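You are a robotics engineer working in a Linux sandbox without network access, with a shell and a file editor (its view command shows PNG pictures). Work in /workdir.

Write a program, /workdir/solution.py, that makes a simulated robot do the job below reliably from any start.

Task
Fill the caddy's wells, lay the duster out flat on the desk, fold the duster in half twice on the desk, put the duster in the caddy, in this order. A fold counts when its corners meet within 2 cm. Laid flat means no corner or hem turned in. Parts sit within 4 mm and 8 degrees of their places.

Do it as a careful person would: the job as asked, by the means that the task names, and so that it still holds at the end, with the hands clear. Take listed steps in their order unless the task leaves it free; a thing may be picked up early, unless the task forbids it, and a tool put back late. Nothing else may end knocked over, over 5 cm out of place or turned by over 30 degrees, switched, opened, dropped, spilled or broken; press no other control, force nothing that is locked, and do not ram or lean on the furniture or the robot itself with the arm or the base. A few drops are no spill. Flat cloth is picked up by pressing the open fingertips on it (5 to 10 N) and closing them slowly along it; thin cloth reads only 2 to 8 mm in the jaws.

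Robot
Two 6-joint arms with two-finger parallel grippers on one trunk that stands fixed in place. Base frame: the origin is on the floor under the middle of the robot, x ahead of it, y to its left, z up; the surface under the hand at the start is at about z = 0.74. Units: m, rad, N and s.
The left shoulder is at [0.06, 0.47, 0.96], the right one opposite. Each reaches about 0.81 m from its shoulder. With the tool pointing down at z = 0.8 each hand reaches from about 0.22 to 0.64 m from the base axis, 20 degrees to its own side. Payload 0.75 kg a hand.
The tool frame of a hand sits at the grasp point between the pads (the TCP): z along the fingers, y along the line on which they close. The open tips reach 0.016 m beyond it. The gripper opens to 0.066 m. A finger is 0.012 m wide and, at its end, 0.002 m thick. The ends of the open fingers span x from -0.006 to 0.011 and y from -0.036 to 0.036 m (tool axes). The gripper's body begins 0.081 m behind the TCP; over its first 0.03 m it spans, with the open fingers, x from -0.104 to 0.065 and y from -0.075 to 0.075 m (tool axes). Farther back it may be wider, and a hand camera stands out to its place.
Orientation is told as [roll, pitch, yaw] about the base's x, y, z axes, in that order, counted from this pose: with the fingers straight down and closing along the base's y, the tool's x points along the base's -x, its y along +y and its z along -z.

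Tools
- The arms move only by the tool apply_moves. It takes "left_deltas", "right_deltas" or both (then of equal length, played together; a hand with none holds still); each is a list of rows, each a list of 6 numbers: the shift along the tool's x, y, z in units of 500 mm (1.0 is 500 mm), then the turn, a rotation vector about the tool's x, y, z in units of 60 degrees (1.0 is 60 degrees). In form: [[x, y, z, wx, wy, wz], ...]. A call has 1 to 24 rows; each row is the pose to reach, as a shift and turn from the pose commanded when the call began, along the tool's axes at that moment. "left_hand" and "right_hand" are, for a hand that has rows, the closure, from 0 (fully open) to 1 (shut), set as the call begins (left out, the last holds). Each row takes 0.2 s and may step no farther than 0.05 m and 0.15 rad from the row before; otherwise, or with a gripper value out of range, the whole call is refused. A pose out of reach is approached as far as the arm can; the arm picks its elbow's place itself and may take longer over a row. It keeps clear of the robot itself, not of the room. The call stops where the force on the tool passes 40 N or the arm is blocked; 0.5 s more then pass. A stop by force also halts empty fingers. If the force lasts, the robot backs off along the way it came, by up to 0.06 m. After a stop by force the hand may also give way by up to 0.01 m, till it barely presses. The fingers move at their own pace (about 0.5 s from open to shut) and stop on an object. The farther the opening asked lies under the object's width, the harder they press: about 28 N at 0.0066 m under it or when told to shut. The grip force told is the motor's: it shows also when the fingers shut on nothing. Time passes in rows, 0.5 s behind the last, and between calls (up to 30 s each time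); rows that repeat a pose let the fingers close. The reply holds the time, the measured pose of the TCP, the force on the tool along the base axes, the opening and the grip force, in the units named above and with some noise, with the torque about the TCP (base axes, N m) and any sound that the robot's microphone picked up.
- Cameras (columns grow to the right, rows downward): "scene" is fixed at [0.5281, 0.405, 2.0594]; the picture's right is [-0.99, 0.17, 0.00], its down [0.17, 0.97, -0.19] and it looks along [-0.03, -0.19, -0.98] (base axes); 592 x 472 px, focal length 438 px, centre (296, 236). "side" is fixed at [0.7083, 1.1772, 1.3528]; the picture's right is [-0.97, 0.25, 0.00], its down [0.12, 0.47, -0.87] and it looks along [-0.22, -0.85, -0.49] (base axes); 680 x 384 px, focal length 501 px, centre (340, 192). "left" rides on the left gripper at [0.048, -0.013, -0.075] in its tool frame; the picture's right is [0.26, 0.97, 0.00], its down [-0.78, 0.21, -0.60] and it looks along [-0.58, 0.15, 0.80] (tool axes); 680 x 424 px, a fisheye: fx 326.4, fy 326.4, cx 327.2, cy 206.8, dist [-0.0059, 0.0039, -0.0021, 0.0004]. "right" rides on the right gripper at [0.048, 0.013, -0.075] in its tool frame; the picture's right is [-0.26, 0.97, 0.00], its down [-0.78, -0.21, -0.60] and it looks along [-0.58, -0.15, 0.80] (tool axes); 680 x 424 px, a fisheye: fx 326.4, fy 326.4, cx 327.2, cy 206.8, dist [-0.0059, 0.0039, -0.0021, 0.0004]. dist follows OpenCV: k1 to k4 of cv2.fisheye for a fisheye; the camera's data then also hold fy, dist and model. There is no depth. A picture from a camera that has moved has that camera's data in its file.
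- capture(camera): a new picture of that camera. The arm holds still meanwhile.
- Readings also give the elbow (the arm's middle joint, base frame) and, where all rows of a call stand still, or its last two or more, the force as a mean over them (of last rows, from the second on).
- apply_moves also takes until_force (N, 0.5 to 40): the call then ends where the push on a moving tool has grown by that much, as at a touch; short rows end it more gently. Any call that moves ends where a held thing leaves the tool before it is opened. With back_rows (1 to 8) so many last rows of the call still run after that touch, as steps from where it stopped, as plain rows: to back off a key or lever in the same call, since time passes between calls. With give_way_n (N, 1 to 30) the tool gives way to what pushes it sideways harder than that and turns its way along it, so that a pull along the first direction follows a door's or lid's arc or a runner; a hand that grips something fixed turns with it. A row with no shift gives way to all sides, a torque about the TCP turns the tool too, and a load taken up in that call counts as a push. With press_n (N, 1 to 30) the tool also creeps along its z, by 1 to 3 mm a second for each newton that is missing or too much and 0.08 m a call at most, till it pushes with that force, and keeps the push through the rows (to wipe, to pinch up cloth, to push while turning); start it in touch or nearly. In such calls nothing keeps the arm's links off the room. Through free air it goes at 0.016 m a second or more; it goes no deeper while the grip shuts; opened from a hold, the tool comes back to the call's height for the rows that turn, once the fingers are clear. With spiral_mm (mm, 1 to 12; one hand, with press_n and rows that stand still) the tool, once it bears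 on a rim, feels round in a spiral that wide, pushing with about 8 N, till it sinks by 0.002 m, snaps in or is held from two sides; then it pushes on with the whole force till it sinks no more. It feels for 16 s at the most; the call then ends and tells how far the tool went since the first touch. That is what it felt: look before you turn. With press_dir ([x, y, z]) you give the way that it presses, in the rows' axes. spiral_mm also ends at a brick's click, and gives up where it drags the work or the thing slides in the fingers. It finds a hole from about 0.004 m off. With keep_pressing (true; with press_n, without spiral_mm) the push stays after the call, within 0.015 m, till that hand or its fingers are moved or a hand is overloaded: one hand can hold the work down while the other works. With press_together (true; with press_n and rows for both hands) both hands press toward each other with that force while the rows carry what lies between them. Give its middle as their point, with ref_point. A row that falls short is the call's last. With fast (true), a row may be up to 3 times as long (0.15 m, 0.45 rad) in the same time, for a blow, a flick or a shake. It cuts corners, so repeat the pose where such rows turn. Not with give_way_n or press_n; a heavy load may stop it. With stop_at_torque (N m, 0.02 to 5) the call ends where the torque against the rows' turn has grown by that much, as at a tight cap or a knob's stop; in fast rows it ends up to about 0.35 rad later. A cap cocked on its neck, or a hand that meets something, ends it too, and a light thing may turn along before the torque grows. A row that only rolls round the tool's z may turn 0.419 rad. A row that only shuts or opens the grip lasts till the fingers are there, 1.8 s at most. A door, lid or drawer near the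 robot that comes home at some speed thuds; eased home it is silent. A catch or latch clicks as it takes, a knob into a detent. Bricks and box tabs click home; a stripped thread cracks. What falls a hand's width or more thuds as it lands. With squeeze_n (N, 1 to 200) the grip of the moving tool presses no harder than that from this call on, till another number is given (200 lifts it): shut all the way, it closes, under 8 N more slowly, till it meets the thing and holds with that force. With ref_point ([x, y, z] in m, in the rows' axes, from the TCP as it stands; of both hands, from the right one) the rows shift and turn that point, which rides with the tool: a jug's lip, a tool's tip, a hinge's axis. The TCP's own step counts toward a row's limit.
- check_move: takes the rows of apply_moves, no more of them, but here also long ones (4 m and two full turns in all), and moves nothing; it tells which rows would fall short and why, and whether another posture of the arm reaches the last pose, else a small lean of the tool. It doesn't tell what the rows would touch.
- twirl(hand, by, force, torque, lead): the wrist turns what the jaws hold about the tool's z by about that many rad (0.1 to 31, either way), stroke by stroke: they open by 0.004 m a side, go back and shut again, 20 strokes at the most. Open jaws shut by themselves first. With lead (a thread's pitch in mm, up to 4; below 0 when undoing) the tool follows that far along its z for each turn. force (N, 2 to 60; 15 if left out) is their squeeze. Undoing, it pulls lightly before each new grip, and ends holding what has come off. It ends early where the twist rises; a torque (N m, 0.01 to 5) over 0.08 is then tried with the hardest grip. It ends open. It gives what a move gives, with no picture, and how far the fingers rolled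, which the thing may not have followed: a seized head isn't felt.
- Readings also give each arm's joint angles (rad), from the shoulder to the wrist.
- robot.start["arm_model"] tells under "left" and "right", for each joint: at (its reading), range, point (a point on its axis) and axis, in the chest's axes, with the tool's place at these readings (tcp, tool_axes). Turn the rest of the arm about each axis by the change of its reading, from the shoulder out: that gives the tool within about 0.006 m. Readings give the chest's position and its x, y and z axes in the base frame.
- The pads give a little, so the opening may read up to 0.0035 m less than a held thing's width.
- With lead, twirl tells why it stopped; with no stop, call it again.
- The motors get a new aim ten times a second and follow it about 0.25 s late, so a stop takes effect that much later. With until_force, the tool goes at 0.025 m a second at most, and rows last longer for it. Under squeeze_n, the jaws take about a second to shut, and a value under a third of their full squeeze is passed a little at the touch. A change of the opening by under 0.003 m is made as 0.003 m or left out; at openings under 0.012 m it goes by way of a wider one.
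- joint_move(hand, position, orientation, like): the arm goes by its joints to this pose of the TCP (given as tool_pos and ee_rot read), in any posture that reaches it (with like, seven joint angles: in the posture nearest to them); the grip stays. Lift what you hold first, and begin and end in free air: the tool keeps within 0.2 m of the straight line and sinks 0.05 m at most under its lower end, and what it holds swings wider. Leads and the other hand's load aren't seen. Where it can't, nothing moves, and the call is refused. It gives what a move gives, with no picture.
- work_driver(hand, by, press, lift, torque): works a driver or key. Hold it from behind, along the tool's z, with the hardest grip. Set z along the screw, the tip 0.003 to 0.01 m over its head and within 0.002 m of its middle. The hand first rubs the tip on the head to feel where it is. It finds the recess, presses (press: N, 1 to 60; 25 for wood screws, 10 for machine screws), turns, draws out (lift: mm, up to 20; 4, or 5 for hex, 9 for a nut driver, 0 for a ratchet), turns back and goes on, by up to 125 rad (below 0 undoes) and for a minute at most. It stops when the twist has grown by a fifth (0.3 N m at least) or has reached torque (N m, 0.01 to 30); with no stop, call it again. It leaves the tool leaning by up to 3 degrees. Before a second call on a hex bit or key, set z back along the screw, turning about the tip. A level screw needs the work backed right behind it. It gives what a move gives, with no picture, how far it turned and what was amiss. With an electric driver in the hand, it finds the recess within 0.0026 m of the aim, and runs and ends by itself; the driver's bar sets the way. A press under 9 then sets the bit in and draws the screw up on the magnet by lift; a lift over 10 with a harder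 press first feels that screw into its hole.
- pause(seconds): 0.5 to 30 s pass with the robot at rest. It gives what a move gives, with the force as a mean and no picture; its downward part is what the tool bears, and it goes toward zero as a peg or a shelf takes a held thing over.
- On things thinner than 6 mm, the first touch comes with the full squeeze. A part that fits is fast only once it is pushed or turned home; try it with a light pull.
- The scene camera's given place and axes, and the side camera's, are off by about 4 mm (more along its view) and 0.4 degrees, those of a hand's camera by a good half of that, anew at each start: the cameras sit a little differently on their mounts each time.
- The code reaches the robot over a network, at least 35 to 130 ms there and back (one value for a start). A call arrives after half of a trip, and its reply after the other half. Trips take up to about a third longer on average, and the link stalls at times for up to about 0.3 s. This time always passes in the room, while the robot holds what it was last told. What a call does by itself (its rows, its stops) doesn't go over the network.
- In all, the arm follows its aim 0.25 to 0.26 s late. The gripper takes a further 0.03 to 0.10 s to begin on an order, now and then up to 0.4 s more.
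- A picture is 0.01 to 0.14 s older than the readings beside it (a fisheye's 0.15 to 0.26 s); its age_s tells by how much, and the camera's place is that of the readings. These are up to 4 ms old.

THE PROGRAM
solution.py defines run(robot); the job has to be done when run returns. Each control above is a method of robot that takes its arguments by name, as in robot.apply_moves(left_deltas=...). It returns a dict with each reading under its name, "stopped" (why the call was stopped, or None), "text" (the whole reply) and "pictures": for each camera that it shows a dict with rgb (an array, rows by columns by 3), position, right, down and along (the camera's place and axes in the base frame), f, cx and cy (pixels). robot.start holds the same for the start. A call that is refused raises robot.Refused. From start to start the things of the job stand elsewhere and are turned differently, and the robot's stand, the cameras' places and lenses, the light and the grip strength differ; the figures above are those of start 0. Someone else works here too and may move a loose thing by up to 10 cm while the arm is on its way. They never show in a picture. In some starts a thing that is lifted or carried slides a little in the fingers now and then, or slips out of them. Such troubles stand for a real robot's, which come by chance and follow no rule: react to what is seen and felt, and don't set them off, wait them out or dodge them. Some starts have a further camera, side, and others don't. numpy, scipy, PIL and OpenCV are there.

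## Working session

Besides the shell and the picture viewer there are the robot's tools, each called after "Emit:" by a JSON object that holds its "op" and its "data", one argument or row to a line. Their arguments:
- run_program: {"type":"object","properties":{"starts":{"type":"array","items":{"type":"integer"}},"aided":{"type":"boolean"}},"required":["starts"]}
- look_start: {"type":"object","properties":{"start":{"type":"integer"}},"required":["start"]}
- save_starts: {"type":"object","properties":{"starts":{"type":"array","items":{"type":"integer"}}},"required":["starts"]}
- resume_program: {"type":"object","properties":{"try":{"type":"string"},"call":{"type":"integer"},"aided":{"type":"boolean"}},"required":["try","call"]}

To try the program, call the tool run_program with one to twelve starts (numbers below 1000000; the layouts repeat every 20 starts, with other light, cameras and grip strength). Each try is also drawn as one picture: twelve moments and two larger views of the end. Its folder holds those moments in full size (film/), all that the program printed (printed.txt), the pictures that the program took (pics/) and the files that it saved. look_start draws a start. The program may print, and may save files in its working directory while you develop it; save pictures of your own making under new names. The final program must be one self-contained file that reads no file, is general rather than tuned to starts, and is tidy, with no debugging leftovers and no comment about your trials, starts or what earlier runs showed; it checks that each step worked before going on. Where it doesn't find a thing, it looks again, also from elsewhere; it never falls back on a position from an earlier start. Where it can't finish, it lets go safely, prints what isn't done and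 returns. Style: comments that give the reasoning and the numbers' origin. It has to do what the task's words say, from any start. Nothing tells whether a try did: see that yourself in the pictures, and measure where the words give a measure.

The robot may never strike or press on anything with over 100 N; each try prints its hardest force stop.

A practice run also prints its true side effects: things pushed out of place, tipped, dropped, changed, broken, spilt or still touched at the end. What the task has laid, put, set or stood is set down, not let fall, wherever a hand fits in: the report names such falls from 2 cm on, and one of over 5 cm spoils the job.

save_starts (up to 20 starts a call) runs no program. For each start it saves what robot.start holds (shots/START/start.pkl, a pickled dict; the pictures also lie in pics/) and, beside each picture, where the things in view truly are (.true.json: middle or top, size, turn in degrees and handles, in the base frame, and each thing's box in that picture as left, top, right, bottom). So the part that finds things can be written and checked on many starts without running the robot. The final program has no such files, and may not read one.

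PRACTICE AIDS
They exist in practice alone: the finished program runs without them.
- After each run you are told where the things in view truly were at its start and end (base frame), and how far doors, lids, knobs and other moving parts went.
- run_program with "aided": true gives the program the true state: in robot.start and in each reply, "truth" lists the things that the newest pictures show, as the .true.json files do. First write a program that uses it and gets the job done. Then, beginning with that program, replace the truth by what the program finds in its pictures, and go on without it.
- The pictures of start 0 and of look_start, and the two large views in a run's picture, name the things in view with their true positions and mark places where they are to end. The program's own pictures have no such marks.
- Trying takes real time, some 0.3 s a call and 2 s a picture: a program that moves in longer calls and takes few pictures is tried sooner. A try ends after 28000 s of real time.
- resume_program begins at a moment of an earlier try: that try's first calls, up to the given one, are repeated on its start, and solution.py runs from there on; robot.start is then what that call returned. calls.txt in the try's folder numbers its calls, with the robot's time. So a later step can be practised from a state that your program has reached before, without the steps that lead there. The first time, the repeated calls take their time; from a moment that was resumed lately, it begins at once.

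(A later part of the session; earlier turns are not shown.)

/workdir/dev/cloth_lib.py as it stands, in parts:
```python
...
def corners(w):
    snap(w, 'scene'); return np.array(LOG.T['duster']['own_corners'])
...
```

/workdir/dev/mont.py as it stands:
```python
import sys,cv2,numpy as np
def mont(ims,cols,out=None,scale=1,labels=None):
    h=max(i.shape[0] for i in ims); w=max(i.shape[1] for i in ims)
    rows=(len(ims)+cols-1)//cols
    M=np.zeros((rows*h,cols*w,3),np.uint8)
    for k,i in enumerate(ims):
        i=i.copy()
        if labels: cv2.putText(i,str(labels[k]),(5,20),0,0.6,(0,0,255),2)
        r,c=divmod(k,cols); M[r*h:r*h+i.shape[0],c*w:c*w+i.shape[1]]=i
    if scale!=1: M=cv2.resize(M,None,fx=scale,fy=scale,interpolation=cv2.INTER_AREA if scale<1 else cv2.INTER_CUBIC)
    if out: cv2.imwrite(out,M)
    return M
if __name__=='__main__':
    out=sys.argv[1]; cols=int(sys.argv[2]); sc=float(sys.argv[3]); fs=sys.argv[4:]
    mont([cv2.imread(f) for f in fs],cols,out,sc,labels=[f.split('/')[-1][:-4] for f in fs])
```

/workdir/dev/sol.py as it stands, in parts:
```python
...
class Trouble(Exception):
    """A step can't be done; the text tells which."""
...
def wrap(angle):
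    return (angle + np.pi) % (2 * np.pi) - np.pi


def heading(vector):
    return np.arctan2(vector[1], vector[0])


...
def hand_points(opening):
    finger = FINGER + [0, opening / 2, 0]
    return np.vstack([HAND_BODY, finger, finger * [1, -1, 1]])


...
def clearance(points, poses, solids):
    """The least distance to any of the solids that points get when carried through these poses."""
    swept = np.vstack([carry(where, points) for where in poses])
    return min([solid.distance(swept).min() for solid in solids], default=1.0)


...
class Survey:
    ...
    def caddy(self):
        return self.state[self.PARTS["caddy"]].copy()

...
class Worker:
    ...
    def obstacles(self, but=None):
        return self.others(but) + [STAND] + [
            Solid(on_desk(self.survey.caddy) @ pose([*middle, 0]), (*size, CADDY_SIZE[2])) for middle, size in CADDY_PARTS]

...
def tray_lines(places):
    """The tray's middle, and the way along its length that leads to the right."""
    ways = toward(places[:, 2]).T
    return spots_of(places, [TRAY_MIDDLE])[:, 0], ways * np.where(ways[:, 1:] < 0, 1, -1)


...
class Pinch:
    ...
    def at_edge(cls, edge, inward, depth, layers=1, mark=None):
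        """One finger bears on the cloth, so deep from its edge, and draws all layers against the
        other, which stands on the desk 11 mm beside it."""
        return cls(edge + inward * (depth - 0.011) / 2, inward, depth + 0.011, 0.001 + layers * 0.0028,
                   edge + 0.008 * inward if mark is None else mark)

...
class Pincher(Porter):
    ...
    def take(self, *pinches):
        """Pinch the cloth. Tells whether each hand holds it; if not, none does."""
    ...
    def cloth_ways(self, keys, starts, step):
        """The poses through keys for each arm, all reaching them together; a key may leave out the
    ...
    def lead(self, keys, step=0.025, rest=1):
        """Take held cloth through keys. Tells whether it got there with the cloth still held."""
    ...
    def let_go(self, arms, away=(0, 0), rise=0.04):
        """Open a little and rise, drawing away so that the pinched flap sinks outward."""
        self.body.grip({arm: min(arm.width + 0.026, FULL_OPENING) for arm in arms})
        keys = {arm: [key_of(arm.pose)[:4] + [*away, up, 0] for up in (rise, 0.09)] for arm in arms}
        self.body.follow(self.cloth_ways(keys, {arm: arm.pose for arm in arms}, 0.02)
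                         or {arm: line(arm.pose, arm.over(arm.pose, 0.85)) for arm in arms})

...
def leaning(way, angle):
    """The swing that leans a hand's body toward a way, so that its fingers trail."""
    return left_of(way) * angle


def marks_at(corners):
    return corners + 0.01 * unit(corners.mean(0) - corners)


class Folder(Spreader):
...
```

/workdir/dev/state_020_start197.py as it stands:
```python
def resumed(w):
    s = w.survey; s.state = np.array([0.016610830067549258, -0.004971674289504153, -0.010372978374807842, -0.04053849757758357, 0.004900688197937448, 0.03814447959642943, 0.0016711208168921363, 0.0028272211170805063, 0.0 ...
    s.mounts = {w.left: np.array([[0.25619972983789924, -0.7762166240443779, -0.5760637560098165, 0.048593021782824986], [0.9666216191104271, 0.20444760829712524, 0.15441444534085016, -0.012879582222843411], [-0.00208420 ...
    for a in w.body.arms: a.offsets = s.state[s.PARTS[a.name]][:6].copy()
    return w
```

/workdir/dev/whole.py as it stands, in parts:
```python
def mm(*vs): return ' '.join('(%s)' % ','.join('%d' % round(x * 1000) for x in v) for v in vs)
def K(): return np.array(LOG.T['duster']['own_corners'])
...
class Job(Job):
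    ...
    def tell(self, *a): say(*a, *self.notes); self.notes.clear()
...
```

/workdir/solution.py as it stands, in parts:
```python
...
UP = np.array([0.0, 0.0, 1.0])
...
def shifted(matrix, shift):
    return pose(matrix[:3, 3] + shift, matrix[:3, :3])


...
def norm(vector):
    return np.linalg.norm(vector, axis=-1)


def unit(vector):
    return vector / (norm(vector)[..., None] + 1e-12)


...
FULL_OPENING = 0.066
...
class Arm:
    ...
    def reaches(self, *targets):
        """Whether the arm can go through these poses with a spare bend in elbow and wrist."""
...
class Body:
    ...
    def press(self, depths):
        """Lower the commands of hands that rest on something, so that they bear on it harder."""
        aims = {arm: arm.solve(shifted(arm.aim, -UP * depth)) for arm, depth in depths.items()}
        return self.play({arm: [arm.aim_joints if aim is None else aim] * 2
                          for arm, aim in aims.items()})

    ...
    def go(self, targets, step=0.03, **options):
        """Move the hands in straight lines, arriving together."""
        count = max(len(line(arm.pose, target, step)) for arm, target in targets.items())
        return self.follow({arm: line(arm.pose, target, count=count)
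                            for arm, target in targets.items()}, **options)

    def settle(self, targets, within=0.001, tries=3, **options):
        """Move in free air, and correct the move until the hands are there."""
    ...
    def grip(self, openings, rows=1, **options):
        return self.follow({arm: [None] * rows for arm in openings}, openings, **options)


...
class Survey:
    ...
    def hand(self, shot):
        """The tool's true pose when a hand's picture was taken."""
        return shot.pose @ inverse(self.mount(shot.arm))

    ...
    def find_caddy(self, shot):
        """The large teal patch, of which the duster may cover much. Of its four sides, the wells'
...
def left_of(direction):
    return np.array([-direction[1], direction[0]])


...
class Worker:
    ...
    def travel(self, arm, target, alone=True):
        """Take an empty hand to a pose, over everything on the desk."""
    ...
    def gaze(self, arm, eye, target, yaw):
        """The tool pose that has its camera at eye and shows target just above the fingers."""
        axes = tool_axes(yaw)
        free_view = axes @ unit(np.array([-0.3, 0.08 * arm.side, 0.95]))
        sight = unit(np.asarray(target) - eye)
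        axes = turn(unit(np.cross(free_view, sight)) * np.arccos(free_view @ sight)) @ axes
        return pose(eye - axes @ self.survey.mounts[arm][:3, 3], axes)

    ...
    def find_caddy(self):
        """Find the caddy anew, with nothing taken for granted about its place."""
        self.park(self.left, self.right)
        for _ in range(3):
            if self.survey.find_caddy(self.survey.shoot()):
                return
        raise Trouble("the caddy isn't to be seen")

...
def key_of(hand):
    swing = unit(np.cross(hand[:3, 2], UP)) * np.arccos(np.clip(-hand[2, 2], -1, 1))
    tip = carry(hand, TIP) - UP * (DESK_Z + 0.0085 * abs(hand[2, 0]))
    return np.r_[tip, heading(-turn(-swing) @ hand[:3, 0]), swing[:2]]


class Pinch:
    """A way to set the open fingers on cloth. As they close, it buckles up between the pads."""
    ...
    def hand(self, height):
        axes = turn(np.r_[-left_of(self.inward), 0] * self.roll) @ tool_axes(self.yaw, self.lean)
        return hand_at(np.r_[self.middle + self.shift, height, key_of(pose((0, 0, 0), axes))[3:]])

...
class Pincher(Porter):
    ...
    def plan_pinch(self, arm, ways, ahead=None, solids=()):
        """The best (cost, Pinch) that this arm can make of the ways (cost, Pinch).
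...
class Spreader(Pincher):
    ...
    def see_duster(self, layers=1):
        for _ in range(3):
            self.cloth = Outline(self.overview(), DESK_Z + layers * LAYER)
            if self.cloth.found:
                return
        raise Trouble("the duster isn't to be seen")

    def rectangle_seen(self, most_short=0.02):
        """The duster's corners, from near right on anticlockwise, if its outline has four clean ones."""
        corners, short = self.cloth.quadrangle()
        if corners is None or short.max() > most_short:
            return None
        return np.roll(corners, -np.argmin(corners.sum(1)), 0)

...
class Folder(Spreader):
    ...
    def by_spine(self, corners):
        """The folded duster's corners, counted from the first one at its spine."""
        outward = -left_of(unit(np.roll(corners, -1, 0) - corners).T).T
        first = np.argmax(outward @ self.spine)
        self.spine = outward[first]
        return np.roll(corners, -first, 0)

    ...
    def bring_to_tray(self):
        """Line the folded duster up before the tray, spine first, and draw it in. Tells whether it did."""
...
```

```bash
cd /workdir; cat dev/mkres.py dev/build.py; head -c 600 dev/state_020_start197.py; echo; cat dev/replay.py | head -50; cat dev/t_insp.py; ls runs/033_start379 | head; tail -5 runs/033_start379/calls.txt; cat runs/033_start379/printed.txt | tail -20
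```

```text
# python3 dev/mkres.py RUN exp... : a build that begins with the calibration of that run
import sys,os,subprocess,pickle; sys.path.insert(0,'/workdir/dev')
run=sys.argv[1]; f=f'/workdir/dev/state_{run}.py'
subprocess.run(['python3','/workdir/dev/build.py'])
if not os.path.exists(f):
    from replay import *
    w=next(shots(run))[3]; s=w.survey
    open(f,'w').write('def resumed(w):\n    s = w.survey; s.state = np.array(%r); s.doubt = np.array(%r)\n    s.mounts = {w.left: np.array(%r), w.right: np.array(%r)}\n    for a in w.body.arms: a.offsets = s.state[s.PARTS[a.name]][:6].copy()\n    return w\n'%(s.state.tolist(),s.doubt.tolist(),s.mounts[w.left].tolist(),s.mounts[w.right].tolist()))
subprocess.run(['python3','/workdir/dev/build.py','dev/trace.py',f]+sys.argv[2:],cwd='/workdir')
import sys,glob
src=''.join(open(f).read() for f in sorted(glob.glob('/workdir/src/*.py')))
open('/workdir/dev/sol.py','w').write(src.rstrip()+'\n')
if len(sys.argv)>1:
    src+='\n'+open('/workdir/dev/logger.py').read()+''.join('\n'+open(f).read() for f in sys.argv[1:])+'\nrun=logged(run)\n'
open('/workdir/solution.py','w').write(src.rstrip()+'\n')
compile(src,'solution.py','exec')
def resumed(w):
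    s = w.survey; s.state = np.array([0.016610830067549258, -0.004971674289504153, -0.010372978374807842, -0.04053849757758357, 0.004900688197937448, 0.03814447959642943, 0.0016711208168921363, 0.0028272211170805063, 0.0028831046162084905, -0.0017777919855025142, 3.0076580163879233e-05, -2.564484734960764e-05, 0.014771642761981526, -0.008916544399757196, 0.010549800613445187, -0.05197097073141597, -0.036800426947047014, -0.03864567756602438, 2.7711955364963287e-05, 9.862926456723003e-05, -0.0018037891370821367, -0.00035502216843873033, -0.001997414387008327, -0.0017073621137729
import sys,pickle; sys.path.insert(0,'/workdir/dev')
import numpy as np, sol
np.set_printoptions(precision=3, suppress=True, linewidth=200)
class Replay:
    def __init__(s,run):
        s.log=pickle.load(open(f'/workdir/runs/{run}/log.pkl','rb')); s.start=s.log[0][2]; s.i=0; s.Refused=Exception
    def __getattr__(s,n):
        def f(**k):
            s.i+=1
            while s.log[s.i][0]!=n and n=='capture': s.i+=1
            if s.log[s.i][0]!=n: s.i-=1; return next(o for m,_,o in s.log[s.i::-1] if 'left_tool_pos' in o)
            return s.log[s.i][2]
        return f
def truths(o): return {t['name']+('_top' if 'top' in t else ''):t for t in o.get('truth',[])}
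def shots(run,cams=('scene',),skip=10):
    """calibrate on the first pictures, then yield (call, shot, truth, worker)"""
    r=Replay(run); w=sol.Worker(r); s=w.survey; n=0; T={}; seen={}
    for i,(name,k,o) in enumerate(r.log):
        T=dict(T,**truths(o))
        if 'left_tool_pos' in o: w.body.note(o)
        if name!='capture' or k['camera']=='side': continue
        n+=1; arm={'left':w.left,'right':w.right}.get(k['camera'])
        if n>skip and k['camera'] not in cams: continue
        shot=sol.Shot(o['pictures'][k['camera']],arm); s.reset('play',0,[.0008]*3+[.004]*3); shot.pose=s.camera(shot,s.state)
        if n==1: s.find_desk(shot)
        elif n==2: s.find_caddy(shot)
        elif n<=skip: seen[arm]=s.fit(shot,20 if seen.get(arm) else 45,n<10) or seen.get(arm)
        else: yield i,shot,T,w
import sys,pickle,numpy as np,cv2
sys.path.insert(0,'/workdir/dev'); from sol import *; from mont import mont
D=pickle.load(open('/workdir/dev/insp.pkl','rb')); ims=[];labs=[]
for j in map(int,sys.argv[1:]):
    d=D[j]; k=np.array(d['duster']['own_corners']); k=k[np.argsort(k[:,2])]; sh=Shot(d['pic'],None); m=k.mean(0)
    c=sh.project(m[None])[0].astype(int); rgb=np.asarray(d['pic']['rgb'])[...,::-1]
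    crop=cv2.getRectSubPix(np.ascontiguousarray(rgb),(200,200),tuple(map(float,c))); ims.append(cv2.resize(crop,None,fx=2.4,fy=2.4,interpolation=cv2.INTER_CUBIC))
    labs.append('%d '%j+' '.join('%d,%d,%d'%(*((p-m)[:2]*1000).round(),p[2]*1000-740) for p in k))
mont(ims,4,'/tmp/m.png',1,labs)
calls.txt
film
film.png
pics
printed.txt
solution.py
376 460.3 s apply_moves
377 461.4 s apply_moves
378 463.0 s apply_moves
379 465.3 s joint_move
380 465.4 s capture
```

```bash
cd /workdir; python3 dev/t_stow3.py 031 032 2>&1 | cut -c1-200; cat src/30_camera.py | sed -n 1,120p
```

```text
31321 O16,7 16,7 16,7 16,7 C18,7 19,-1 O17,2 17,2 17,2 w9 f13
31322 -2,11 -2,11 -2,12 -2,12 C-9,27 -4,30 -4,30 O-3,29 -4,29 -4,29 w8 f9
31329 -6,17 -6,17 -6,17 -6,17 C-5,22 -10,29 -10,29 O-13,29 -13,29 -13,29 w8 f11
31330 -4,17 -4,17 -4,17 -4,17 C-4,18 -4,20 -4,21 O-5,21 -5,21 -5,21 w9 f10
31332 O14,11 14,11 14,11 13,11 C16,11 21,14 21,13 O20,13 20,13 20,13 w7 f10
31334 -12,17 -12,17 -11,18 -11,18 C-11,24 -13,31 O-15,30 -15,30 -15,30 w8 f12
31338 O5,12 5,12 5,12 6,13 C7,14 5,14 5,14 O4,14 4,14 4,14 w9 f9
32341 -2,12 -2,12 -2,12 -2,12 C-2,12 -6,14 O-7,13 -7,14 -7,14 w11 f10
32345 -2,4 -2,4 -2,4 -2,4 -2,5 C2,5 3,10 3,10 O1,10 0,11 0,11 w12 f9
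32345 10,2 10,2 10,3 10,3 C10,2 7,6 7,6 O7,6 5,9 5,9 w12 f11
32348 -2,4 -2,4 -2,4 -2,4 -2,4 C-2,3 -4,3 O-4,2 -6,4 -6,4 w11 f9
# ---------------------------------------------------------------------------------------------
# Pictures
# ---------------------------------------------------------------------------------------------
def sample(image, pixels, border=0.0, nearest=False):
    """The image's values at an array of (column, row)."""
    pixels = np.asarray(pixels, np.float32)
    grid = pixels if pixels.ndim == 3 else pixels.reshape(1, -1, 2)
    values = cv2.remap(image, grid, None, cv2.INTER_NEAREST if nearest else cv2.INTER_LINEAR,
                       borderValue=(border,) * 3)
    return values.reshape(pixels.shape[:-1] + image.shape[2:])


def disc(radius):
    return cv2.getStructuringElement(cv2.MORPH_ELLIPSE, (2 * radius + 1, 2 * radius + 1))


def blobs(mask, least=1):
    """The connected parts of a mask, the largest first."""
    count, labels, stats, _ = cv2.connectedComponentsWithStats(mask.astype(np.uint8))
    order = sorted(range(1, count), key=lambda k: -stats[k, cv2.CC_STAT_AREA])
    return [labels == k for k in order if stats[k, cv2.CC_STAT_AREA] >= least]


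class Shot:
    """A picture with its camera. Colours are told relative to the white desk, which takes out
    the camera's cast and exposure."""

    def __init__(self, data, arm=None):
        self.arm = arm
        self.joints = arm.joints if arm else None
        u, _, vt = np.linalg.svd(np.array([data["right"], data["down"], data["along"]]).T)
        self.given = pose(data["position"], u @ vt)
        self.pose = self.given              # the Survey puts the true pose here
        self.focus = np.array([data["f"], data.get("fy", data["f"])])
        self.centre = np.array([data["cx"], data["cy"]]) - 0.5
        self.bend = data["dist"] if data.get("model") == "fisheye" else None
        rgb = cv2.GaussianBlur(np.asarray(data["rgb"], np.float32), (0, 0), 0.8) + 3
        self.colour = rgb / self.desk_colour(rgb)
        red, green, blue = cv2.split(self.colour)
        self.light = green
        self.white = np.minimum(np.minimum(red, green), blue)
        self.teal_depth = green - red
        self.teal = (green - red) / (green + red)
        self.yellow = (green - blue) / (green + blue)
        self.teal_light = np.where(cv2.erode(self.teal, disc(1)) > 0.12, green, np.nan).astype(np.float32)
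        # The robot is near black and without hue, as is the border of a fisheye's picture.
        most = np.maximum(np.maximum(red, green), blue)
        black = ((most < 0.42) & (most - self.white < 0.02 + 0.16 * most)).astype(np.uint8)
        black = cv2.morphologyEx(black, cv2.MORPH_OPEN, disc(3 if arm else 2))
        self.hidden = self.robot = cv2.dilate(black, disc(3 if arm else 2))

    def hide(self, things):
        """Take no edges from where these things are in the picture."""
        self.hidden = self.robot.copy()
        for thing in things:
            if thing.pose is not None:
                for points, _, inward in thing.outlines(thing.pose, self.pose[:3, 3]):
                    if ((points - self.pose[:3, 3]) @ self.pose[:3, 2]).min() > 0:
                        cv2.fillPoly(self.hidden, [np.int32(self.project(points - 0.002 * inward))], 1)

    def desk_colour(self, rgb):
        """Of all that lies where the desk is, the desk has the brightest weakest channel."""
        rows, columns = np.mgrid[0:rgb.shape[0]:4, 0:rgb.shape[1]:4]
        places = self.on_plane(np.dstack([columns, rows]), DESK_Z)
        there = (np.abs(places[..., 0] - 0.55) < 0.35) & (np.abs(places[..., 1] - 0.05) < 0.6)
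        colours = rgb[::4, ::4][there] if there.sum() > 300 else rgb.reshape(-1, 3)
        weakest = colours.min(axis=1)
        return np.median(colours[weakest > 0.78 * np.percentile(weakest, 96)], axis=0)

    def lens(self, angle):
        square = angle * angle
        k = self.bend
        return 1 + square * (k[0] + square * (k[1] + square * (k[2] + square * k[3])))

    def project(self, points, camera=None):
        camera = self.pose if camera is None else camera
        seen = (points - camera[:3, 3]) @ camera[:3, :3]
        if self.bend is None:
            scale = 1 / np.maximum(seen[..., 2], 1e-3)
        else:
            radius = norm(seen[..., :2]) + 1e-12
            angle = np.arctan2(radius, seen[..., 2])
            scale = angle * self.lens(np.minimum(angle, 1.6)) / radius
        return seen[..., :2] * scale[..., None] * self.focus + self.centre

    def rays(self, pixels):
        flat = (np.asarray(pixels, float) - self.centre) / self.focus
        radius = norm(flat)[..., None] + 1e-12
        if self.bend is None:
            angle = np.arctan(radius)
        else:
            angle = radius / self.lens(radius / self.lens(radius))
        return np.concatenate([flat / radius * np.sin(angle), np.cos(angle)], -1) @ self.pose[:3, :3].T

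    def on_plane(self, pixels, z):
        rays = self.rays(pixels)
        length = (z - self.pose[2, 3]) / np.minimum(rays[..., 2], -1e-3)
        return self.pose[:3, 3] + rays * length[..., None]

    def crossings(self, image, edge, reach, least, camera=None, or_fall=False):
        """Look across each point of an edge for the image's steepest rise along its normal.
        Where the image is NaN, nothing counts.

        Gives which points found one, the pixels where, and the normals in the picture.
        """
        points, tangents, normals = edge
        pixels = self.project(points, camera)
        across = unit(self.project(points + 1e-4 * tangents, camera) - pixels)[:, ::-1] * [1, -1]
        across *= np.sign(((self.project(points + 1e-4 * normals, camera) - pixels)
                           * across).sum(1))[:, None]
        steps = np.arange(-reach - 1.5, reach + 1.51, 0.5)
        comb = pixels[:, None] + across[:, None] * steps[None, :, None]
        profile, hidden = sample(image, comb), sample(self.hidden, comb, 1, nearest=True)
        rise = np.where(hidden[:, 4:] | hidden[:, :-4], 0, np.nan_to_num(profile[:, 4:] - profile[:, :-4]))
        rise = np.abs(rise) if or_fall else rise
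        best = np.clip(rise.argmax(1), 1, rise.shape[1] - 2)
        before, peak, after = (rise[np.arange(len(best)), best + k] for k in (-1, 0, 1))
        found = (peak > least) & (before > 0) & (after > 0) & (peak >= np.maximum(before, after))
        offset = steps[best + 2] + 0.25 * (before - after) / np.minimum(before - 2 * peak + after, -1e-9)
        return found, pixels + across * offset[:, None], across
```

```bash
cd /workdir; for r in 031_start322 031_start329 031_start334 032_start345 032_start341; do echo $r; grep -n "STOW\|F2" runs/$r/printed.txt | cut -c1-260 | head -5; done; cat dev/t_calls.py; cat dev/trace.py | head -30; grep -n "RUN_UP\|def tray_lines" -A3 src/60_caddy.py | head -60
```

```text
031_start322
6:379   463s F2 ok max 18 (-5,0) (10,-6) (-2,0) (-3,7) (157,152,156,157) 6 VAR 0.06 0.3 0.019
10:536   700s F2 ok max 30 (-1,-3) (13,-9) (-4,1) (-8,11) (155,149,165,164) slide(8,94) (14,8) (-2,12) 6 VAR 0.02 0.3 0.019
15:793  1078s F2 ok max 14 (-5,3) (6,-5) (2,-3) (-3,5) (159,147,153,160) 6 VAR 0.04 0.7 0.019
21:1062  1486s F2 ok max 20 (-4,2) (10,-10) (-6,-1) (-1,7) (154,152,153,161) slide(18,97) (16,11) (-9,17) 6 VAR 0.04 0.3 0.026
22:1075  1501s F2 ok max 20 (-4,2) (10,-10) (-6,-1) (-1,7) (154,152,152,161) P1066 P1071
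031_start329
4:338   403s F2 ok max 25 (0,-1) (5,-11) (-13,6) (8,5) (153,155,166,158) slide(5,103) (6,11) (-17,19) 6 VAR 0.06 0.7 0.019
8:487   638s F2 ok max 21 (-4,-2) (6,-10) (3,5) (-5,8) (156,151,154,160) slide(16,96) (9,6) (2,12) 5 VAR 0.02 0.7 0.019
16:1038  1505s F2 ok max 14 (-5,7) (4,-1) (-6,-7) (7,1) (152,142,151,154) slide(7,108) (9,8) (-15,17) 6 VAR 0.02 0.3 0.026
20:1201  1760s F2 ok max 20 (-5,3) (9,-7) (-1,-6) (-3,10) (156,158,155,158) slide(12,101) (16,10) (-1,15) 5 VAR 0.02 0.3 0.026
21:1214  1775s F2 ok max 20 (-5,3) (9,-7) (-1,-5) (-3,10) (156,159,155,158) P1205 P1210
031_start334
4:309   366s F2 ok max 24 (-4,-2) (5,-10) (-1,0) (-1,13) (161,157,158,164) slide(10,98) (8,8) (-3,13) 6 VAR 0.06 0.7 0.026
8:526   690s F2 ok max 23 (0,-2) (9,-6) (-5,-5) (-3,13) (162,150,165,162) slide(17,106) (10,7) (-6,14) 7 VAR 0.06 0.3 0.026
12:632   850s F2 ok max 35 (-1,-6) (11,-18) (-8,12) (-2,13) (163,156,163,175) slide(10,78) (11,11) (-10,17) 6 VAR 0.02 0.7 0.026
18:834  1160s F2 ok max 23 (-5,0) (10,-7) (1,-2) (-6,10) (159,149,161,164) slide(20,92) (15,8) (1,11) 4 VAR 0.04 0.7 0.026
23:1060  1497s F2 ok max 19 (-2,-3) (7,-6) (-3,-1) (-3,10) (161,153,160,161) 7 VAR 0.02 0.7 0.019
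032_start345
4:291   377s F2 ok slide(7,107) (8,13) (-3,16) 6 max 16 (-4,7) (4,-7) (1,0) (0,1) (159,149,154,155) VAR 0 P291
5:324   431s -- <16> slide(47,-349) <17> 12 STOW True True (-5,-4) top 44 SV A True <21> P324
8:482   676s F2 ok slide(10,96) (10,9) (1,11) 7 max 23 (0,0) (9,-9) (-4,0) (-5,9) (160,152,164,158) VAR 0 P482
9:516   740s -- <23> swivel <23> slide(18,-111) <23> 8 STOW True True (4,-10) top 53 SV C False <76>
12:748  1114s F2 ok slide(18,98) (4,8) (-10,11) 5 max 14 (-5,6) (-2,-2) (-1,-6) (8,1) (154,153,151,151) VAR 0 P748
032_start341
4:363   448s F2 ok slide(8,119) (9,14) (-21,22) 7 max 19 (-5,2) (4,-11) (-7,2) (8,8) (157,153,155,159) VAR 0 P363
5:397   506s -- <19> swivel <18> slide(12,-107) <18> 8 STOW True True (-24,4) top 50 SV B True <188>
8:607   826s F2 ok slide(12,94) (10,6) (-3,8) 4 max 18 (-1,2) (9,-2) (-3,-9) (-5,9) (162,150,164,166) VAR 0 P607
9:642   885s -- <18> swivel <16> slide(17,-113) <17> 7 STOW True True (-24,-1) top 71 SV B True <197>
12:823  1166s F2 ok slide(14,107) (11,12) (-5,12) 7 max 17 (-3,2) (8,-8) (-5,-3) (0,8) (160,153,158,161) VAR 0 P823
import sys,pickle,numpy as np
log=pickle.load(open(f'/workdir/runs/{sys.argv[1]}/log.pkl','rb'))
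for i in range(int(sys.argv[2]),int(sys.argv[3])+1):
    n,k,o=log[i]
    if 'left_tool_pos' not in o: print(i,n,k,o if 'refused' in o else ''); continue
    s=' '.join('%s %s f%s w%.1f g%.0f'%(a[0],np.round(np.array(o[a+'_tool_pos'])*1000).astype(int).tolist(),np.round(o[a+'_force']).astype(int).tolist(),o[a+'_width']*1000,o[a+'_grip_force']) for a in ('left','right'))
    print(i,n[:7],{a:(len(b) if isinstance(b,list) else b if isinstance(b,str) else round(b,2)) for a,b in k.items() if a not in('position','orientation','like')},s,(o['stopped'] or '')[:70])
import hashlib
def variant_of(table, salt=0):
    return table[int(hashlib.md5(np.asarray(LOG.start['pictures']['scene']['rgb']).tobytes() + bytes([salt])).hexdigest(), 16) % len(table)]
def mm(*vs): return ' '.join('(%s)' % ','.join('%d' % round(x * 1000) for x in v) for v in vs)
def K(): return np.array(LOG.T['duster']['own_corners'])
class Tr:
    notes = []; cams = ()
    def note(self, *a): self.notes.append(' '.join(map(str, a)))
    def tell(self, *a): say(*a, *self.notes); self.notes.clear()
    def pressed(self, ps):
        if any(abs(p.arm.force[2] - 11) > 3 for p in ps): self.note('fz', [round(p.arm.force[2]) for p in ps])
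    def take(self, *ps):
        ok = super().take(*ps)
        self.note('%s' % ('' if ok else 'MISS'), *['%.1f' % (p.arm.width * 1000) for p in ps]); return ok
    def give_up(self, arms): self.note('GIVEUP', [round(a.width * 1000, 1) for a in arms]); super().give_up(arms)
    def pull_corner(self, h): self.note('[drag' if h < .1 else '[TOSS'); super().pull_corner(h)
    def laying(self, o, t): self.note('IO'[int(o)] + 't' * int(t))
    def slide(self, goal, n): self.note('[slide', mm(goal - self.cloth.middle)); return super().slide(goal, n)
    def lift_and_lay(self, *a): self.note('[far' if a[2] else '[near'); super().lift_and_lay(*a)
    def lies_flat(self): self.note('%.2f]' % LOG.T['duster']['lies_open']); return super().lies_flat()
    def saw(self, guess, shift): self.note('sh', None if shift is None else mm(shift - guess))
    def laid(self):
        for c in self.cams:
            if c in LOG.start['pictures']: LOG.capture(camera=c)
    def sides(self):
        c = self.rectangle_seen(); return None if c is None else mm(norm(c - np.roll(c, -1, 0)))
8:RUN_UP = 0.275                              # from the folded duster's middle to the tray's
9-EASY_REACH = 0.6                            # from the shoulder, with the fingers straight down
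10-
11-
--
25:def tray_lines(places):
26-    """The tray's middle, and the way along its length that leads to the right."""
27-    ways = toward(places[:, 2]).T
28-    return spots_of(places, [TRAY_MIDDLE])[:, 0], ways * np.where(ways[:, 1:] < 0, 1, -1)
--
90:        start, end = tray - RUN_UP * way, norm(tray + 0.06 * way - self.right.shoulder[:2])
91-        lacks = [(0.055 - room_at(places, hem)) / 0.006, (0.08 - room_at(places, corner)) / 0.04,
92-                 (wells[..., 1].max(1) - right + 0.145) / 0.012, (0.16 - norm(wells - corner).min(1)) / 0.03,
93-                 (end - 0.52) / 0.03, (end - 0.57) / 0.01, (0.3 - end) / 0.02,
```

```bash
cd /workdir; sed -n 1,125p src/60_caddy.py; sed -n 300,312p runs/031_start334/calls.txt
```

```text
# ---------------------------------------------------------------------------------------------
# Shifting the caddy. Its wells may lie beyond the arms' reach, and it may stand where the hands
# need room for the duster. It is slid by a wall of its tray, and put back in the end.
# ---------------------------------------------------------------------------------------------
WALL_GRIPS = ([(x, -0.1363, 0.0) for x in (-0.07, 0, 0.07)]         # x, y and the wall's heading
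              + [(x, y, np.pi / 2) for x in (-0.1233, 0.1233) for y in (-0.09, -0.04, 0.005)])
WALL_OPENING = 0.032
RUN_UP = 0.275                              # from the folded duster's middle to the tray's
EASY_REACH = 0.6                            # from the shoulder, with the fingers straight down


def spots_of(places, points):
    """Where points of the caddy are when it stands at each of these (x, y, yaw)."""
    spots = np.exp(1j * places[:, 2:]) * (np.asarray(points) @ [1, 1j])
    return np.stack([spots.real, spots.imag], -1) + places[:, None, :2]


def room_at(places, points):
    """How far the nearest of these points is from the caddy at each of these places."""
    local = ((points @ [1, 1j]) - (places[:, :2] @ [1, 1j])[:, None]) * np.exp(-1j * places[:, 2:])
    out = np.abs(np.stack([local.real, local.imag], -1)) - CADDY_SIZE[:2] / 2
    return (norm(np.maximum(out, 0)) + np.minimum(out.max(-1), 0)).min(1)


def tray_lines(places):
    """The tray's middle, and the way along its length that leads to the right."""
    ways = toward(places[:, 2]).T
    return spots_of(places, [TRAY_MIDDLE])[:, 0], ways * np.where(ways[:, 1:] < 0, 1, -1)


class Porter(Worker):
    in_vain = ()                            # where the last grips were, if they didn't shift the caddy

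    @property
    def flat_y(self):
        """The duster is laid out where both hands reach it, with room for the caddy on its right."""
        return np.clip(self.survey.desk[1] - DESK_SIZE[1] / 2 + 0.46, 0.125, 0.17)

    @property
    def near_x(self):
        """The flat duster's near hem, with room before it for a finger on the desk, and for a hand."""
        return max(self.survey.desk[0] - DESK_SIZE[0] / 2 + 0.03, 0.32)

    def caddy_goal(self, cost_of):
        """The best place that the caddy can be slid to without touching anything (or None).

        A cost of 1 is worth 0.1 m or 45 degrees of sliding, and so is sliding it at all.
        """
        now, desk = self.survey.caddy, self.survey.desk
        moves = lattice((-20, -20, -18), (20, 20, 18), 1) * [0.02, 0.02, np.pi / 18]
        corners = spots_of(now + moves, rectangle((0, 0), CADDY_SIZE[:2])) - desk[:2]
        # It may jut out a little over the desk's right end; the wall behind it mustn't touch.
        fits = ((corners > -DESK_SIZE / 2 - [0, 0.07]) & (corners < DESK_SIZE / 2 - 0.01)).all((1, 2))
        fits &= corners[..., 0].min(1) + desk[0] > STAND_FRONT + 0.03
        fits &= self.holdable(now + moves, [self.right], EASY_REACH - 0.015)
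        cost = cost_of(now + moves) + np.where(
            moves.any(1), np.where(fits, 1, np.inf) + norm(moves[:, :2]) / 0.1 + np.abs(moves[:, 2]) / 0.8, 0)
        order = np.argsort(cost)[:min(4000, np.isfinite(cost).sum())]
        points = [thing.filling(thing.pose)[:, :2] for thing in self.others() if not thing.in_well]
        points = np.vstack(points + [self.cloth.points[::10] if self.cloth.found else np.zeros((1, 2))])
        points = np.unique(np.round(points / 0.008), axis=0) * 0.008
        if not len(order):
            return None
        # It strays by up to 2 cm from its way, so nothing may come nearer than it is or than that.
        ways = [now + part * moves[order] for part in np.linspace(0, 1, 13)]
        room = np.min([np.where(self.holdable(places, self.body.arms, EASY_REACH + 0.04 * (k < 5)),
                                room_at(places, points), -1) for k, places in enumerate(ways)], 0)
        room[~moves[order].any(1)] = 1
        cost = cost[order] + np.where(room < min(0.02, room_at(now[None], points)[0] - 0.002), np.inf,
                                      np.maximum(0.045 - room, 0) / 0.025)
        return now + moves[order[cost.argmin()]] if np.isfinite(cost.min()) else None

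    @staticmethod
    def holdable(places, arms, reach):
        grips = spots_of(places, np.array(WALL_GRIPS)[:, :2])
        return np.min([norm(grips - arm.shoulder[:2]).min(1) for arm in arms], 0) < reach

    def hindrance(self, places):
        """The cost of having the caddy at these places while the hands work on the duster.

        The hands need room beside its right hem, and more at the far corner, where they lean over.
        The filled wells stand higher than the tray. The folded duster is to be drawn into the tray
        along its length, from a place within reach.
        """
        right = self.flat_y - DUSTER_SIDE / 2
        hem = lattice((0.28, right), (0.7, right + 0.2), 0.04)
        corner = np.array([[0.56, right - 0.04]])
        wells = spots_of(places, [middle for middle, _ in WELLS.values()])
        tray, way = tray_lines(places)
        start, end = tray - RUN_UP * way, norm(tray + 0.06 * way - self.right.shoulder[:2])
        lacks = [(0.055 - room_at(places, hem)) / 0.006, (0.08 - room_at(places, corner)) / 0.04,
                 (wells[..., 1].max(1) - right + 0.145) / 0.012, (0.16 - norm(wells - corner).min(1)) / 0.03,
                 (end - 0.52) / 0.03, (end - 0.57) / 0.01, (0.3 - end) / 0.02,
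                 (start[:, 0] - 0.5) / 0.015, (self.near_x + 0.04 - start[:, 0]) / 0.01, (way[:, 1] + 0.6) / 0.03,
                 -desk_margin(self.survey.desk, wells.mean(1)) / 0.005]     # it might tip off the desk
        return np.maximum(lacks, 0).sum(0)

    def make_room(self):
        """Shift the caddy if that pays. Tells whether it did."""
        now = self.survey.caddy
        goal = self.caddy_goal(self.hindrance) if self.hindrance(now[None])[0] > 1.5 else None
        if goal is None or np.all(goal == now):
            return False
        self.slide_caddy(goal)
        return True

    def wall_grip(self, places):
        """The arm and the grip (in the caddy's frame) that last longest along these places."""
        move, options = places[-1] - places[0], []
        twist = 0.7 * np.clip(move[2] / 0.3, -1, 1)
        things = [(thing.in_well, thing) for thing in self.others()]
        for arm, (x, y, along), flip, lean in itertools.product(
                self.body.arms, WALL_GRIPS, (0, np.pi), (0, 0.25, -0.25, 0.5, -0.5)):
            grip = pose([x, y, CADDY_SIZE[2] - 0.003], tool_axes(along + flip, lean))
            first = on_desk(places[0]) @ grip
            if not arm.reaches(shifted(first, UP * 0.05), first):
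                continue
            count, last = 0, first
            for place in places:
                hands = [twisted(on_desk(place) @ grip, twist * part) for part in (0, 1)]
                back = on_desk(self.survey.caddy) @ inverse(on_desk(place))     # for what rides along
                points = hand_points(WALL_OPENING)
                if not arm.reaches(last, *hands) or clearance(points, hands, [STAND]) < 0.01 or any(
                        clearance(points, [back @ hand if rides else hand for hand in hands], [thing]) < 0.008
                        for rides, thing in things):
300 353.5 s apply_moves
301 357.1 s apply_moves
302 357.2 s capture
303 359.5 s apply_moves
304 360.5 s apply_moves
305 362.3 s apply_moves
306 363.8 s apply_moves
307 365.9 s joint_move
308 366.1 s capture
309 366.3 s capture
310 367.4 s apply_moves
311 369.4 s joint_move
312 370.9 s apply_moves
```

```bash
cd /workdir; cat > dev/res.py <<'EOF'
def ready(robot):
    w = resumed(Job(robot))
    for t in w.things: t.in_well = True
    w.find_caddy(); w.home = w.survey.caddy; w.spine = np.array([0, -1.]); w.see_duster(4); w.by_spine(w.rectangle_seen(.03))
    w.I = list(np.argsort(K()[:, 2])); w.notes.clear()
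    return w
def show(w, tag, origin=None):
    k = K()[w.I]; s = w.spine; o = k[:, :2].mean(0) if origin is None else origin
    r = np.c_[(k[:, :2] - o) @ np.array([left_of(s), s]).T, k[:, 2] - .74]
    say(tag, 'max %d' % round(1000 * norm(k[:, None, :2] - k[:, :2]).max()), mm(*r), 'top %d' % (LOG.T['duster']['top_z'] * 1000 - 740))
def eye(w, arm):
    k = K(); p = k.mean(0); inward = unit(np.array(LOG.T['duster']['centre'][:2]) - p[:2])
    v = w.gaze(arm, p + (-0.01, 0.0, 0.19), p + [*(0.028 * inward), 0], 0)
    if arm.reaches(v): w.body.grip({arm: FULL_OPENING}); w.travel(arm, v); LOG.capture(camera=arm.name); say('P')
def tug(w, arm, depth=0.04, close=0.02, force=8, side=0.03, gap_=0.004, step=0.012, floor=0.0):
    k = K()[w.I][:, :2]; s = w.spine; mid = np.array(LOG.T['duster']['centre'][:2]); o = k.mean(0)
    across = left_of(s) * np.sign(left_of(s) @ (mid - o))
    edge = o + across * side + s * ((k - o) @ s).min()
    way = Pinch(edge + s * (depth - gap_) / 2, s, depth + gap_, step, edge)
    _, p = w.plan_pinch(arm, [(0, way)])
    if p is None: return say('no plan')
    w.body.grip({arm: p.opening}); w.travel(arm, p.hand(0.05)); w.body.settle({arm: p.hand(0.03 + floor)}, 0.002, 2); f0 = arm.force[2]
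    soft = 0.0045 * norm(p.middle - arm.shoulder[:2]) ** 2
    w.body.go({arm: p.hand(floor + 0.006 - (force - 6) * soft)}, step=0.008, rest=1)
    for _ in range(3):
        if abs(arm.force[2] - force) > 2: w.body.press({arm: np.clip((force - arm.force[2]) * soft, -0.006, 0.01)})
    show(w, ' down f%.0f/%.0f h%.1f' % (f0, arm.force[2], key_of(arm.pose)[2] * 1000), o)
    for c in np.arange(0.007, close + 1e-4, 0.007):
        w.body.grip({arm: p.opening - c}, rows=2); show(w, ' w%.0f' % (arm.width * 1000), o)
    w.body.go({arm: shifted(arm.pose, UP * 0.06)}, step=0.015); show(w, 'tugged', o)
EOF
cat > dev/e.py <<'EOF'
def run(robot):
    w = ready(robot); show(w, 'start')
    w.bring_to_tray(); w.tell(); w.see_duster(4); w.by_spine(w.rectangle_seen(.04)); show(w, 'stowed'); eye(w, w.right)
    tug(w, w.right, floor=0.005, close=0.021); eye(w, w.right)
    tug(w, w.right, floor=0.005, close=0.028); eye(w, w.right)
EOF
sed -i "s#'dev/trace.py',f#'dev/whole.py',f,'dev/res.py'#" dev/mkres.py; python3 dev/mkres.py 031_start334 dev/e.py; ls -la solution.py dev/state_031*
```

```text
-rw-r--r-- 1 agent agent  34964 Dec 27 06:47 dev/state_031_start334.py
-rw-r--r-- 1 agent agent 175716 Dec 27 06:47 solution.py
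```

Emit:
{"op": "resume_program", "data": {
  "try": "031_start334",
  "call": 309,
  "aided": true
}}

```text
start 334: the program ran to its end; ended at 433 s after 55 calls; force stops 0; side effects: none; picture: runs/034_start334/film.png
truly, at the start (base frame, m): caddy middle [0.583, -0.068, 0.76], turned -129.0 degrees; polish bottle middle [0.316, -0.163, 0.797], turned -113.0 degrees; pot brush middle [0.443, -0.306, 0.776], turned -15.0 degrees; pumice block middle [0.295, -0.258, 0.775], turned 180.0 degrees; dry sponge middle [0.323, 0.055, 0.782], turned -166.0 degrees; duster middle [0.455, 0.308, 0.762], its own corners [[0.571, 0.35, 0.763], [0.491, 0.399, 0.743], [0.388, 0.233, 0.744], [0.54, 0.206, 0.743]], 29% lying open; desk top [0.599, 0.14, 0.74], turned 90.0 degrees; caddy top [0.557, -0.047, 0.745], turned -129.0 degrees
truly, at the end (base frame, m): caddy middle [0.503, -0.322, 0.76], turned 121.0 degrees; polish bottle middle [0.464, -0.457, 0.802], turned 179.0 degrees; pot brush middle [0.428, -0.399, 0.781], turned -40.0 degrees; pumice block middle [0.396, -0.341, 0.78], turned 120.0 degrees; dry sponge middle [0.366, -0.29, 0.787], turned 121.0 degrees; duster middle [0.531, -0.301, 0.758], its own corners [[0.426, -0.28, 0.754], [0.422, -0.275, 0.748], [0.432, -0.312, 0.771], [0.427, -0.296, 0.758]], 27% lying open; desk top [0.599, 0.14, 0.74], turned 90.0 degrees; caddy top [0.533, -0.305, 0.745], turned 121.0 degrees
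  2   366s start max 24 (-4,-2,3) (4,-10,9) (-1,0,14) (0,13,24) top 44
  4   366s F2 ok max 24 (-4,-2) (4,-10) (-1,0) (0,13) (162,155,157,164)
 12   381s F2 ok max 24 (-3,-2) (5,-10) (-1,0) (-1,13) (165,155,162,164) swivel
 21   395s F2 ok max 26 (-2,-4) (6,-11) (-2,1) (-2,14) (167,155,165,166) slide(-19,-115)
 37   419s 10 STOW True True (4,-1) top 48
 38   419s stowed max 38 (6,-15,8) (6,-9,14) (-3,4,18) (-9,20,31) top 48
 42   424s P
 42   424s no plan
 47   429s P
 47   429s no plan
 52   433s P
```

```bash
cd /workdir; cat > dev/t_ev.py <<'EOF'
import sys,pickle,numpy as np
log=pickle.load(open(f'/workdir/runs/{sys.argv[1]}/log.pkl','rb')); T={}; order=None
a=int(sys.argv[2]) if len(sys.argv)>2 else 0
for i,(n,k,o) in enumerate(log):
    for t in o.get('truth',[]): T[t['name']+('_top' if 'top' in t else '')]=t
    if 'duster' not in T: continue
    K=np.array(T['duster']['own_corners']); m=np.array(T['duster']['centre'][:2])
    if order is None: order=np.argsort(K[:,2])
    if i<a or n=='capture' or 'right_tool_pos' not in o: continue
    K=K[order]; d=m-K[:,:2].mean(0); s=np.array([[1,1],[-1,1]])@d; s/=np.linalg.norm(s)
    r=np.c_[(K[:,:2]-K[0,:2])@np.array([[-s[1],s[0]],s]).T,K[:,2]-.74]*1000
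    print(i,n[:5],(k or {}).get('right_hand',''),np.round(np.array(o['right_tool_pos'])*1000).astype(int),'f',np.round(o['right_force']).astype(int),'w%.1f'%(o['right_width']*1000),' '.join('(%d,%d,%d)'%tuple(x) for x in r.round()))
EOF
python3 dev/t_ev.py 034_start334 21 | head -20; ls runs/034_start334/pics runs/034_start334/film; cat dev/t_pics.py
```

```text
22 apply 0.1515151515151516 [ 121 -223 1080] f [2 7 3] w56.0 (0,0,3) (8,-7,9) (0,4,14) (0,17,27)
23 joint  [ 436 -134  934] f [-11  -7  -2] w56.0 (0,0,3) (8,-7,9) (0,4,14) (0,17,27)
24 apply  [ 435 -137  825] f [2 1 4] w56.0 (0,0,3) (8,-7,9) (0,4,14) (0,17,27)
26 apply  [ 424 -131  781] f [-1 -1  3] w56.0 (0,0,3) (8,-7,9) (0,4,14) (0,17,27)
27 apply  [ 427 -130  767] f [-17 -15  16] w56.0 (0,0,3) (7,-8,9) (0,4,14) (0,17,27)
28 apply  [ 428 -129  767] f [-9 -5  6] w56.0 (0,0,3) (8,-7,9) (0,4,14) (1,18,27)
29 apply  [ 428 -129  767] f [-13 -11  16] w56.0 (0,0,3) (8,-7,9) (0,4,14) (1,18,27)
30 apply  [ 428 -129  767] f [-12  -9  10] w56.0 (0,0,3) (8,-7,9) (0,5,14) (1,18,27)
31 apply 1.0 [ 430 -124  770] f [ 0  0 11] w10.1 (0,0,3) (7,-7,9) (-1,4,14) (-1,18,28)
32 apply  [ 561 -343  777] f [ 4 -1  9] w8.8 (0,0,8) (0,6,14) (-9,20,18) (-15,36,31)
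33 apply 0.4727272727272728 [ 560 -344  773] f [-3 -2  6] w34.7 (0,0,8) (0,6,14) (-10,19,18) (-16,35,32)
34 apply  [ 556 -340  861] f [ 0  0 -6] w34.9 (0,0,8) (0,6,14) (-9,19,18) (-16,35,31)
35 apply  [ 555 -339 1001] f [ 1  0 -4] w34.9 (0,0,8) (0,6,14) (-9,19,18) (-16,35,31)
36 joint  [ 121 -222 1081] f [3 8 5] w34.9 (0,0,8) (0,6,14) (-9,19,18) (-16,35,31)
39 apply 0.0 [ 120 -223 1080] f [3 7 4] w65.9 (0,0,8) (0,6,14) (-9,19,18) (-16,35,31)
40 joint  [ 461 -290  931] f [-10  -3  -1] w65.9 (0,0,8) (0,6,14) (-9,19,18) (-16,35,31)
41 apply  [ 461 -291  868] f [1 1 4] w65.9 (0,0,8) (0,6,14) (-9,19,18) (-16,35,31)
43 apply 0.0 [ 461 -291  868] f [2 1 4] w65.9 (0,0,8) (0,6,14) (-9,19,18) (-16,35,31)
44 apply  [ 461 -291  932] f [ 0  0 -6] w65.9 (0,0,8) (0,6,14) (-9,19,18) (-16,35,31)
45 joint  [ 462 -291  932] f [-7 -3  1] w65.9 (0,0,8) (0,6,14) (-9,19,18) (-16,35,31)
runs/034_start334/film:
00_0s.png
01_25s.png
02_60s.png
03_82s.png
04_121s.png
05_151s.png
06_212s.png
07_263s.png
08_362s.png
09_367s.png
10_420s.png
11_433s.png

runs/034_start334/pics:
350_side.json
350_side.png
351_left.json
351_left.png
352_right.json
352_right.png
353_scene.json
353_scene.png
354_scene.json
354_scene.png
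355_scene.json
355_scene.png
356_scene.json
356_scene.png
357_side.json
357_side.png
364_scene.json
364_scene.png
365_side.json
365_side.png
372_scene.json
372_scene.png
373_scene.json
373_scene.png
374_side.json
374_side.png
378_right.json
378_right.png
391_scene.json
391_scene.png
392_scene.json
392_scene.png
396_right.json
396_right.png
401_right.json
401_right.png
406_right.json
406_right.png
import sys,pickle,cv2,numpy as np
sys.path.insert(0,'/workdir/dev')
from mont import mont
# t_pics.py COLS SCALE RUN:call,call ...
ims=[];labs=[]
for a in sys.argv[3:]:
    r,cs=a.split(':'); log=pickle.load(open(f'/workdir/runs/{r}/log.pkl','rb'))
    for c in map(int,cs.split(',')):
        while log[c][0]!='capture': c+=1
        p=log[c][2]['pictures'][log[c][1]['camera']]; ims.append(np.asarray(p['rgb'])[...,::-1].copy()); labs.append(f'{r[-3:]}:{c}')
mont(ims,int(sys.argv[1]),'/tmp/m.png',float(sys.argv[2]),labs)
```

View /workdir/runs/034_start334/film.png

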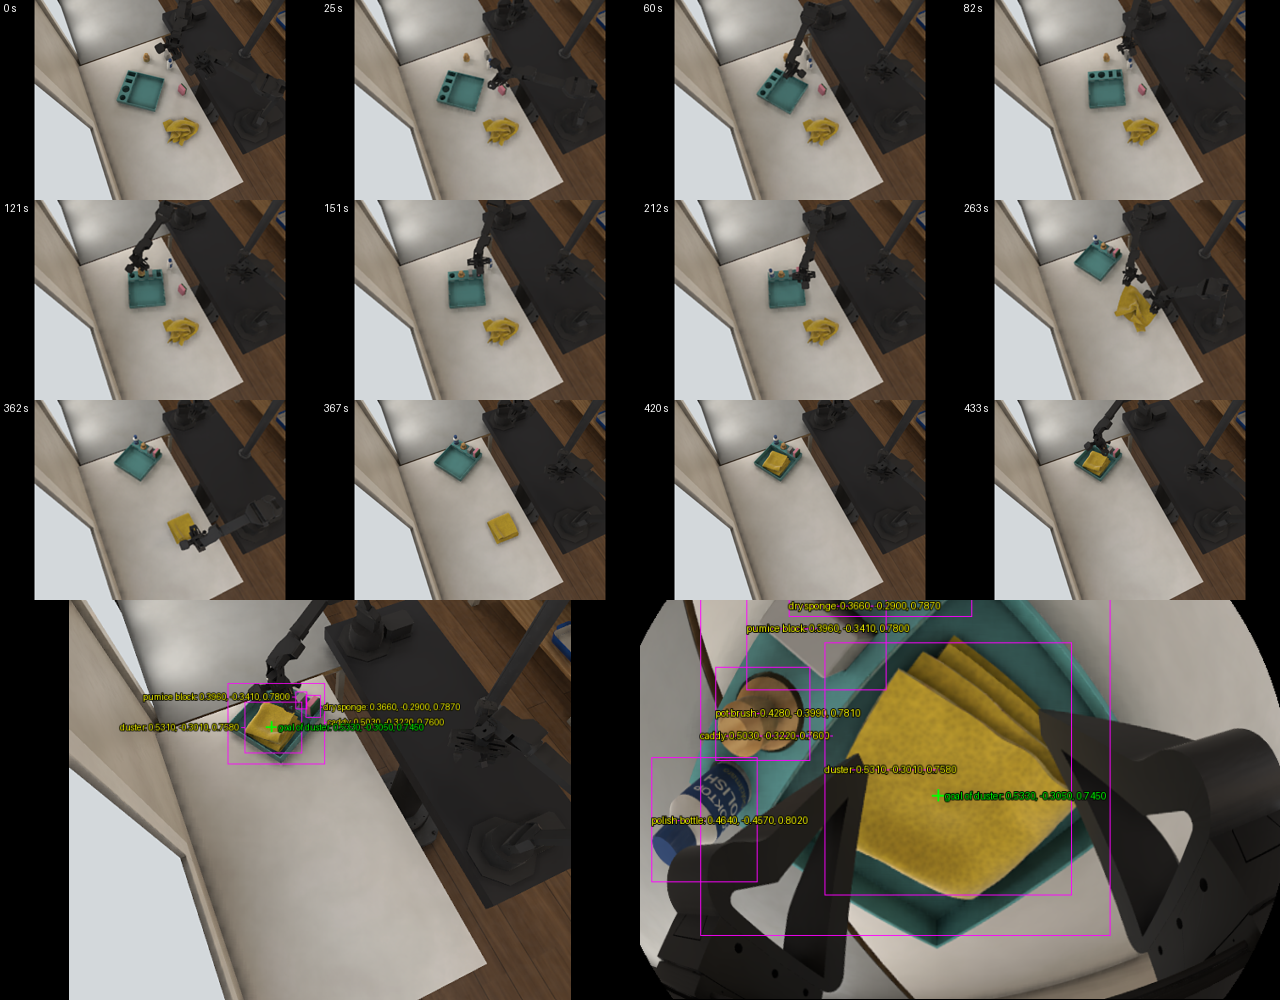

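```bash
cd /workdir; cat >> dev/res.py <<'EOF'
def plan_stow(self, corners):
    (tray,), (way,) = tray_lines(self.survey.caddy[None])
    arm, edge, best = self.right, (corners[0] + corners[1]) / 2, (np.inf, None)
    for mark in marks_at(corners)[:2]:
        cost, pinch = self.plan_pinch(arm, [(0, Pinch.at_edge(edge, -self.spine, V['bite'], 4, mark))], mark - edge)
        if pinch is None: continue
        start, end = key_of(pinch.hand(0)), (pinch.inner - corners.mean(0)) @ self.spine
        yaw = start[3] + wrap(heading(way) - heading(self.spine))
        keys = [np.r_[start[:2], 0.03, start[3], start[4:] + leaning(way, V['first'] - pinch.roll)]] + [
            [*(tray + along * way), height, yaw, *leaning(way, lean)] for along, height, lean in V['keys'](end)]
        ways = self.cloth_ways({arm: keys}, {arm: pinch.hand(0)}, 0.02)
        if ways:
            room = clearance(hand_points(0.035), ways[arm], self.obstacles()); cost += max(0.02 - room, 0) * 40
            if room > 0.006 and cost < best[0]: best = cost, (pinch, keys)
    if best[1] is None: raise Trouble('no stow plan')
    return best[1]
def stow(self, pinch, keys):
    if not self.take(pinch): return False
    keys[0][:2] += pinch.shift; show(self, 'pinched w%.1f' % (pinch.arm.width * 1000))
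    ok = self.lead({pinch.arm: keys}, V.get('step', 0.015)); show(self, 'drawn w%.1f' % (pinch.arm.width * 1000))
    self.let_go([pinch.arm]); return True
Job.plan_stow = plan_stow; Job.stow = stow; Job.see_folded = Folder.see_folded; Job.snap = lambda s: None
def stow_test(robot):
    w = ready(robot); w.bring_to_tray(); w.notes.clear(); show(w, 'stowed'); return w
EOF
cat > dev/e.py <<'EOF'
V = dict(bite=.045, first=-.2, keys=lambda end: ((-0.17, 0.075, -.55), (end - 0.015, 0.075, -.55), (end, 0.045, -.4), (end, 0.016, -.2)))
def run(robot): eye(w := stow_test(robot), w.right)
EOF
python3 dev/mkres.py 031_start334 dev/e.py
```

```text
(no output)
```

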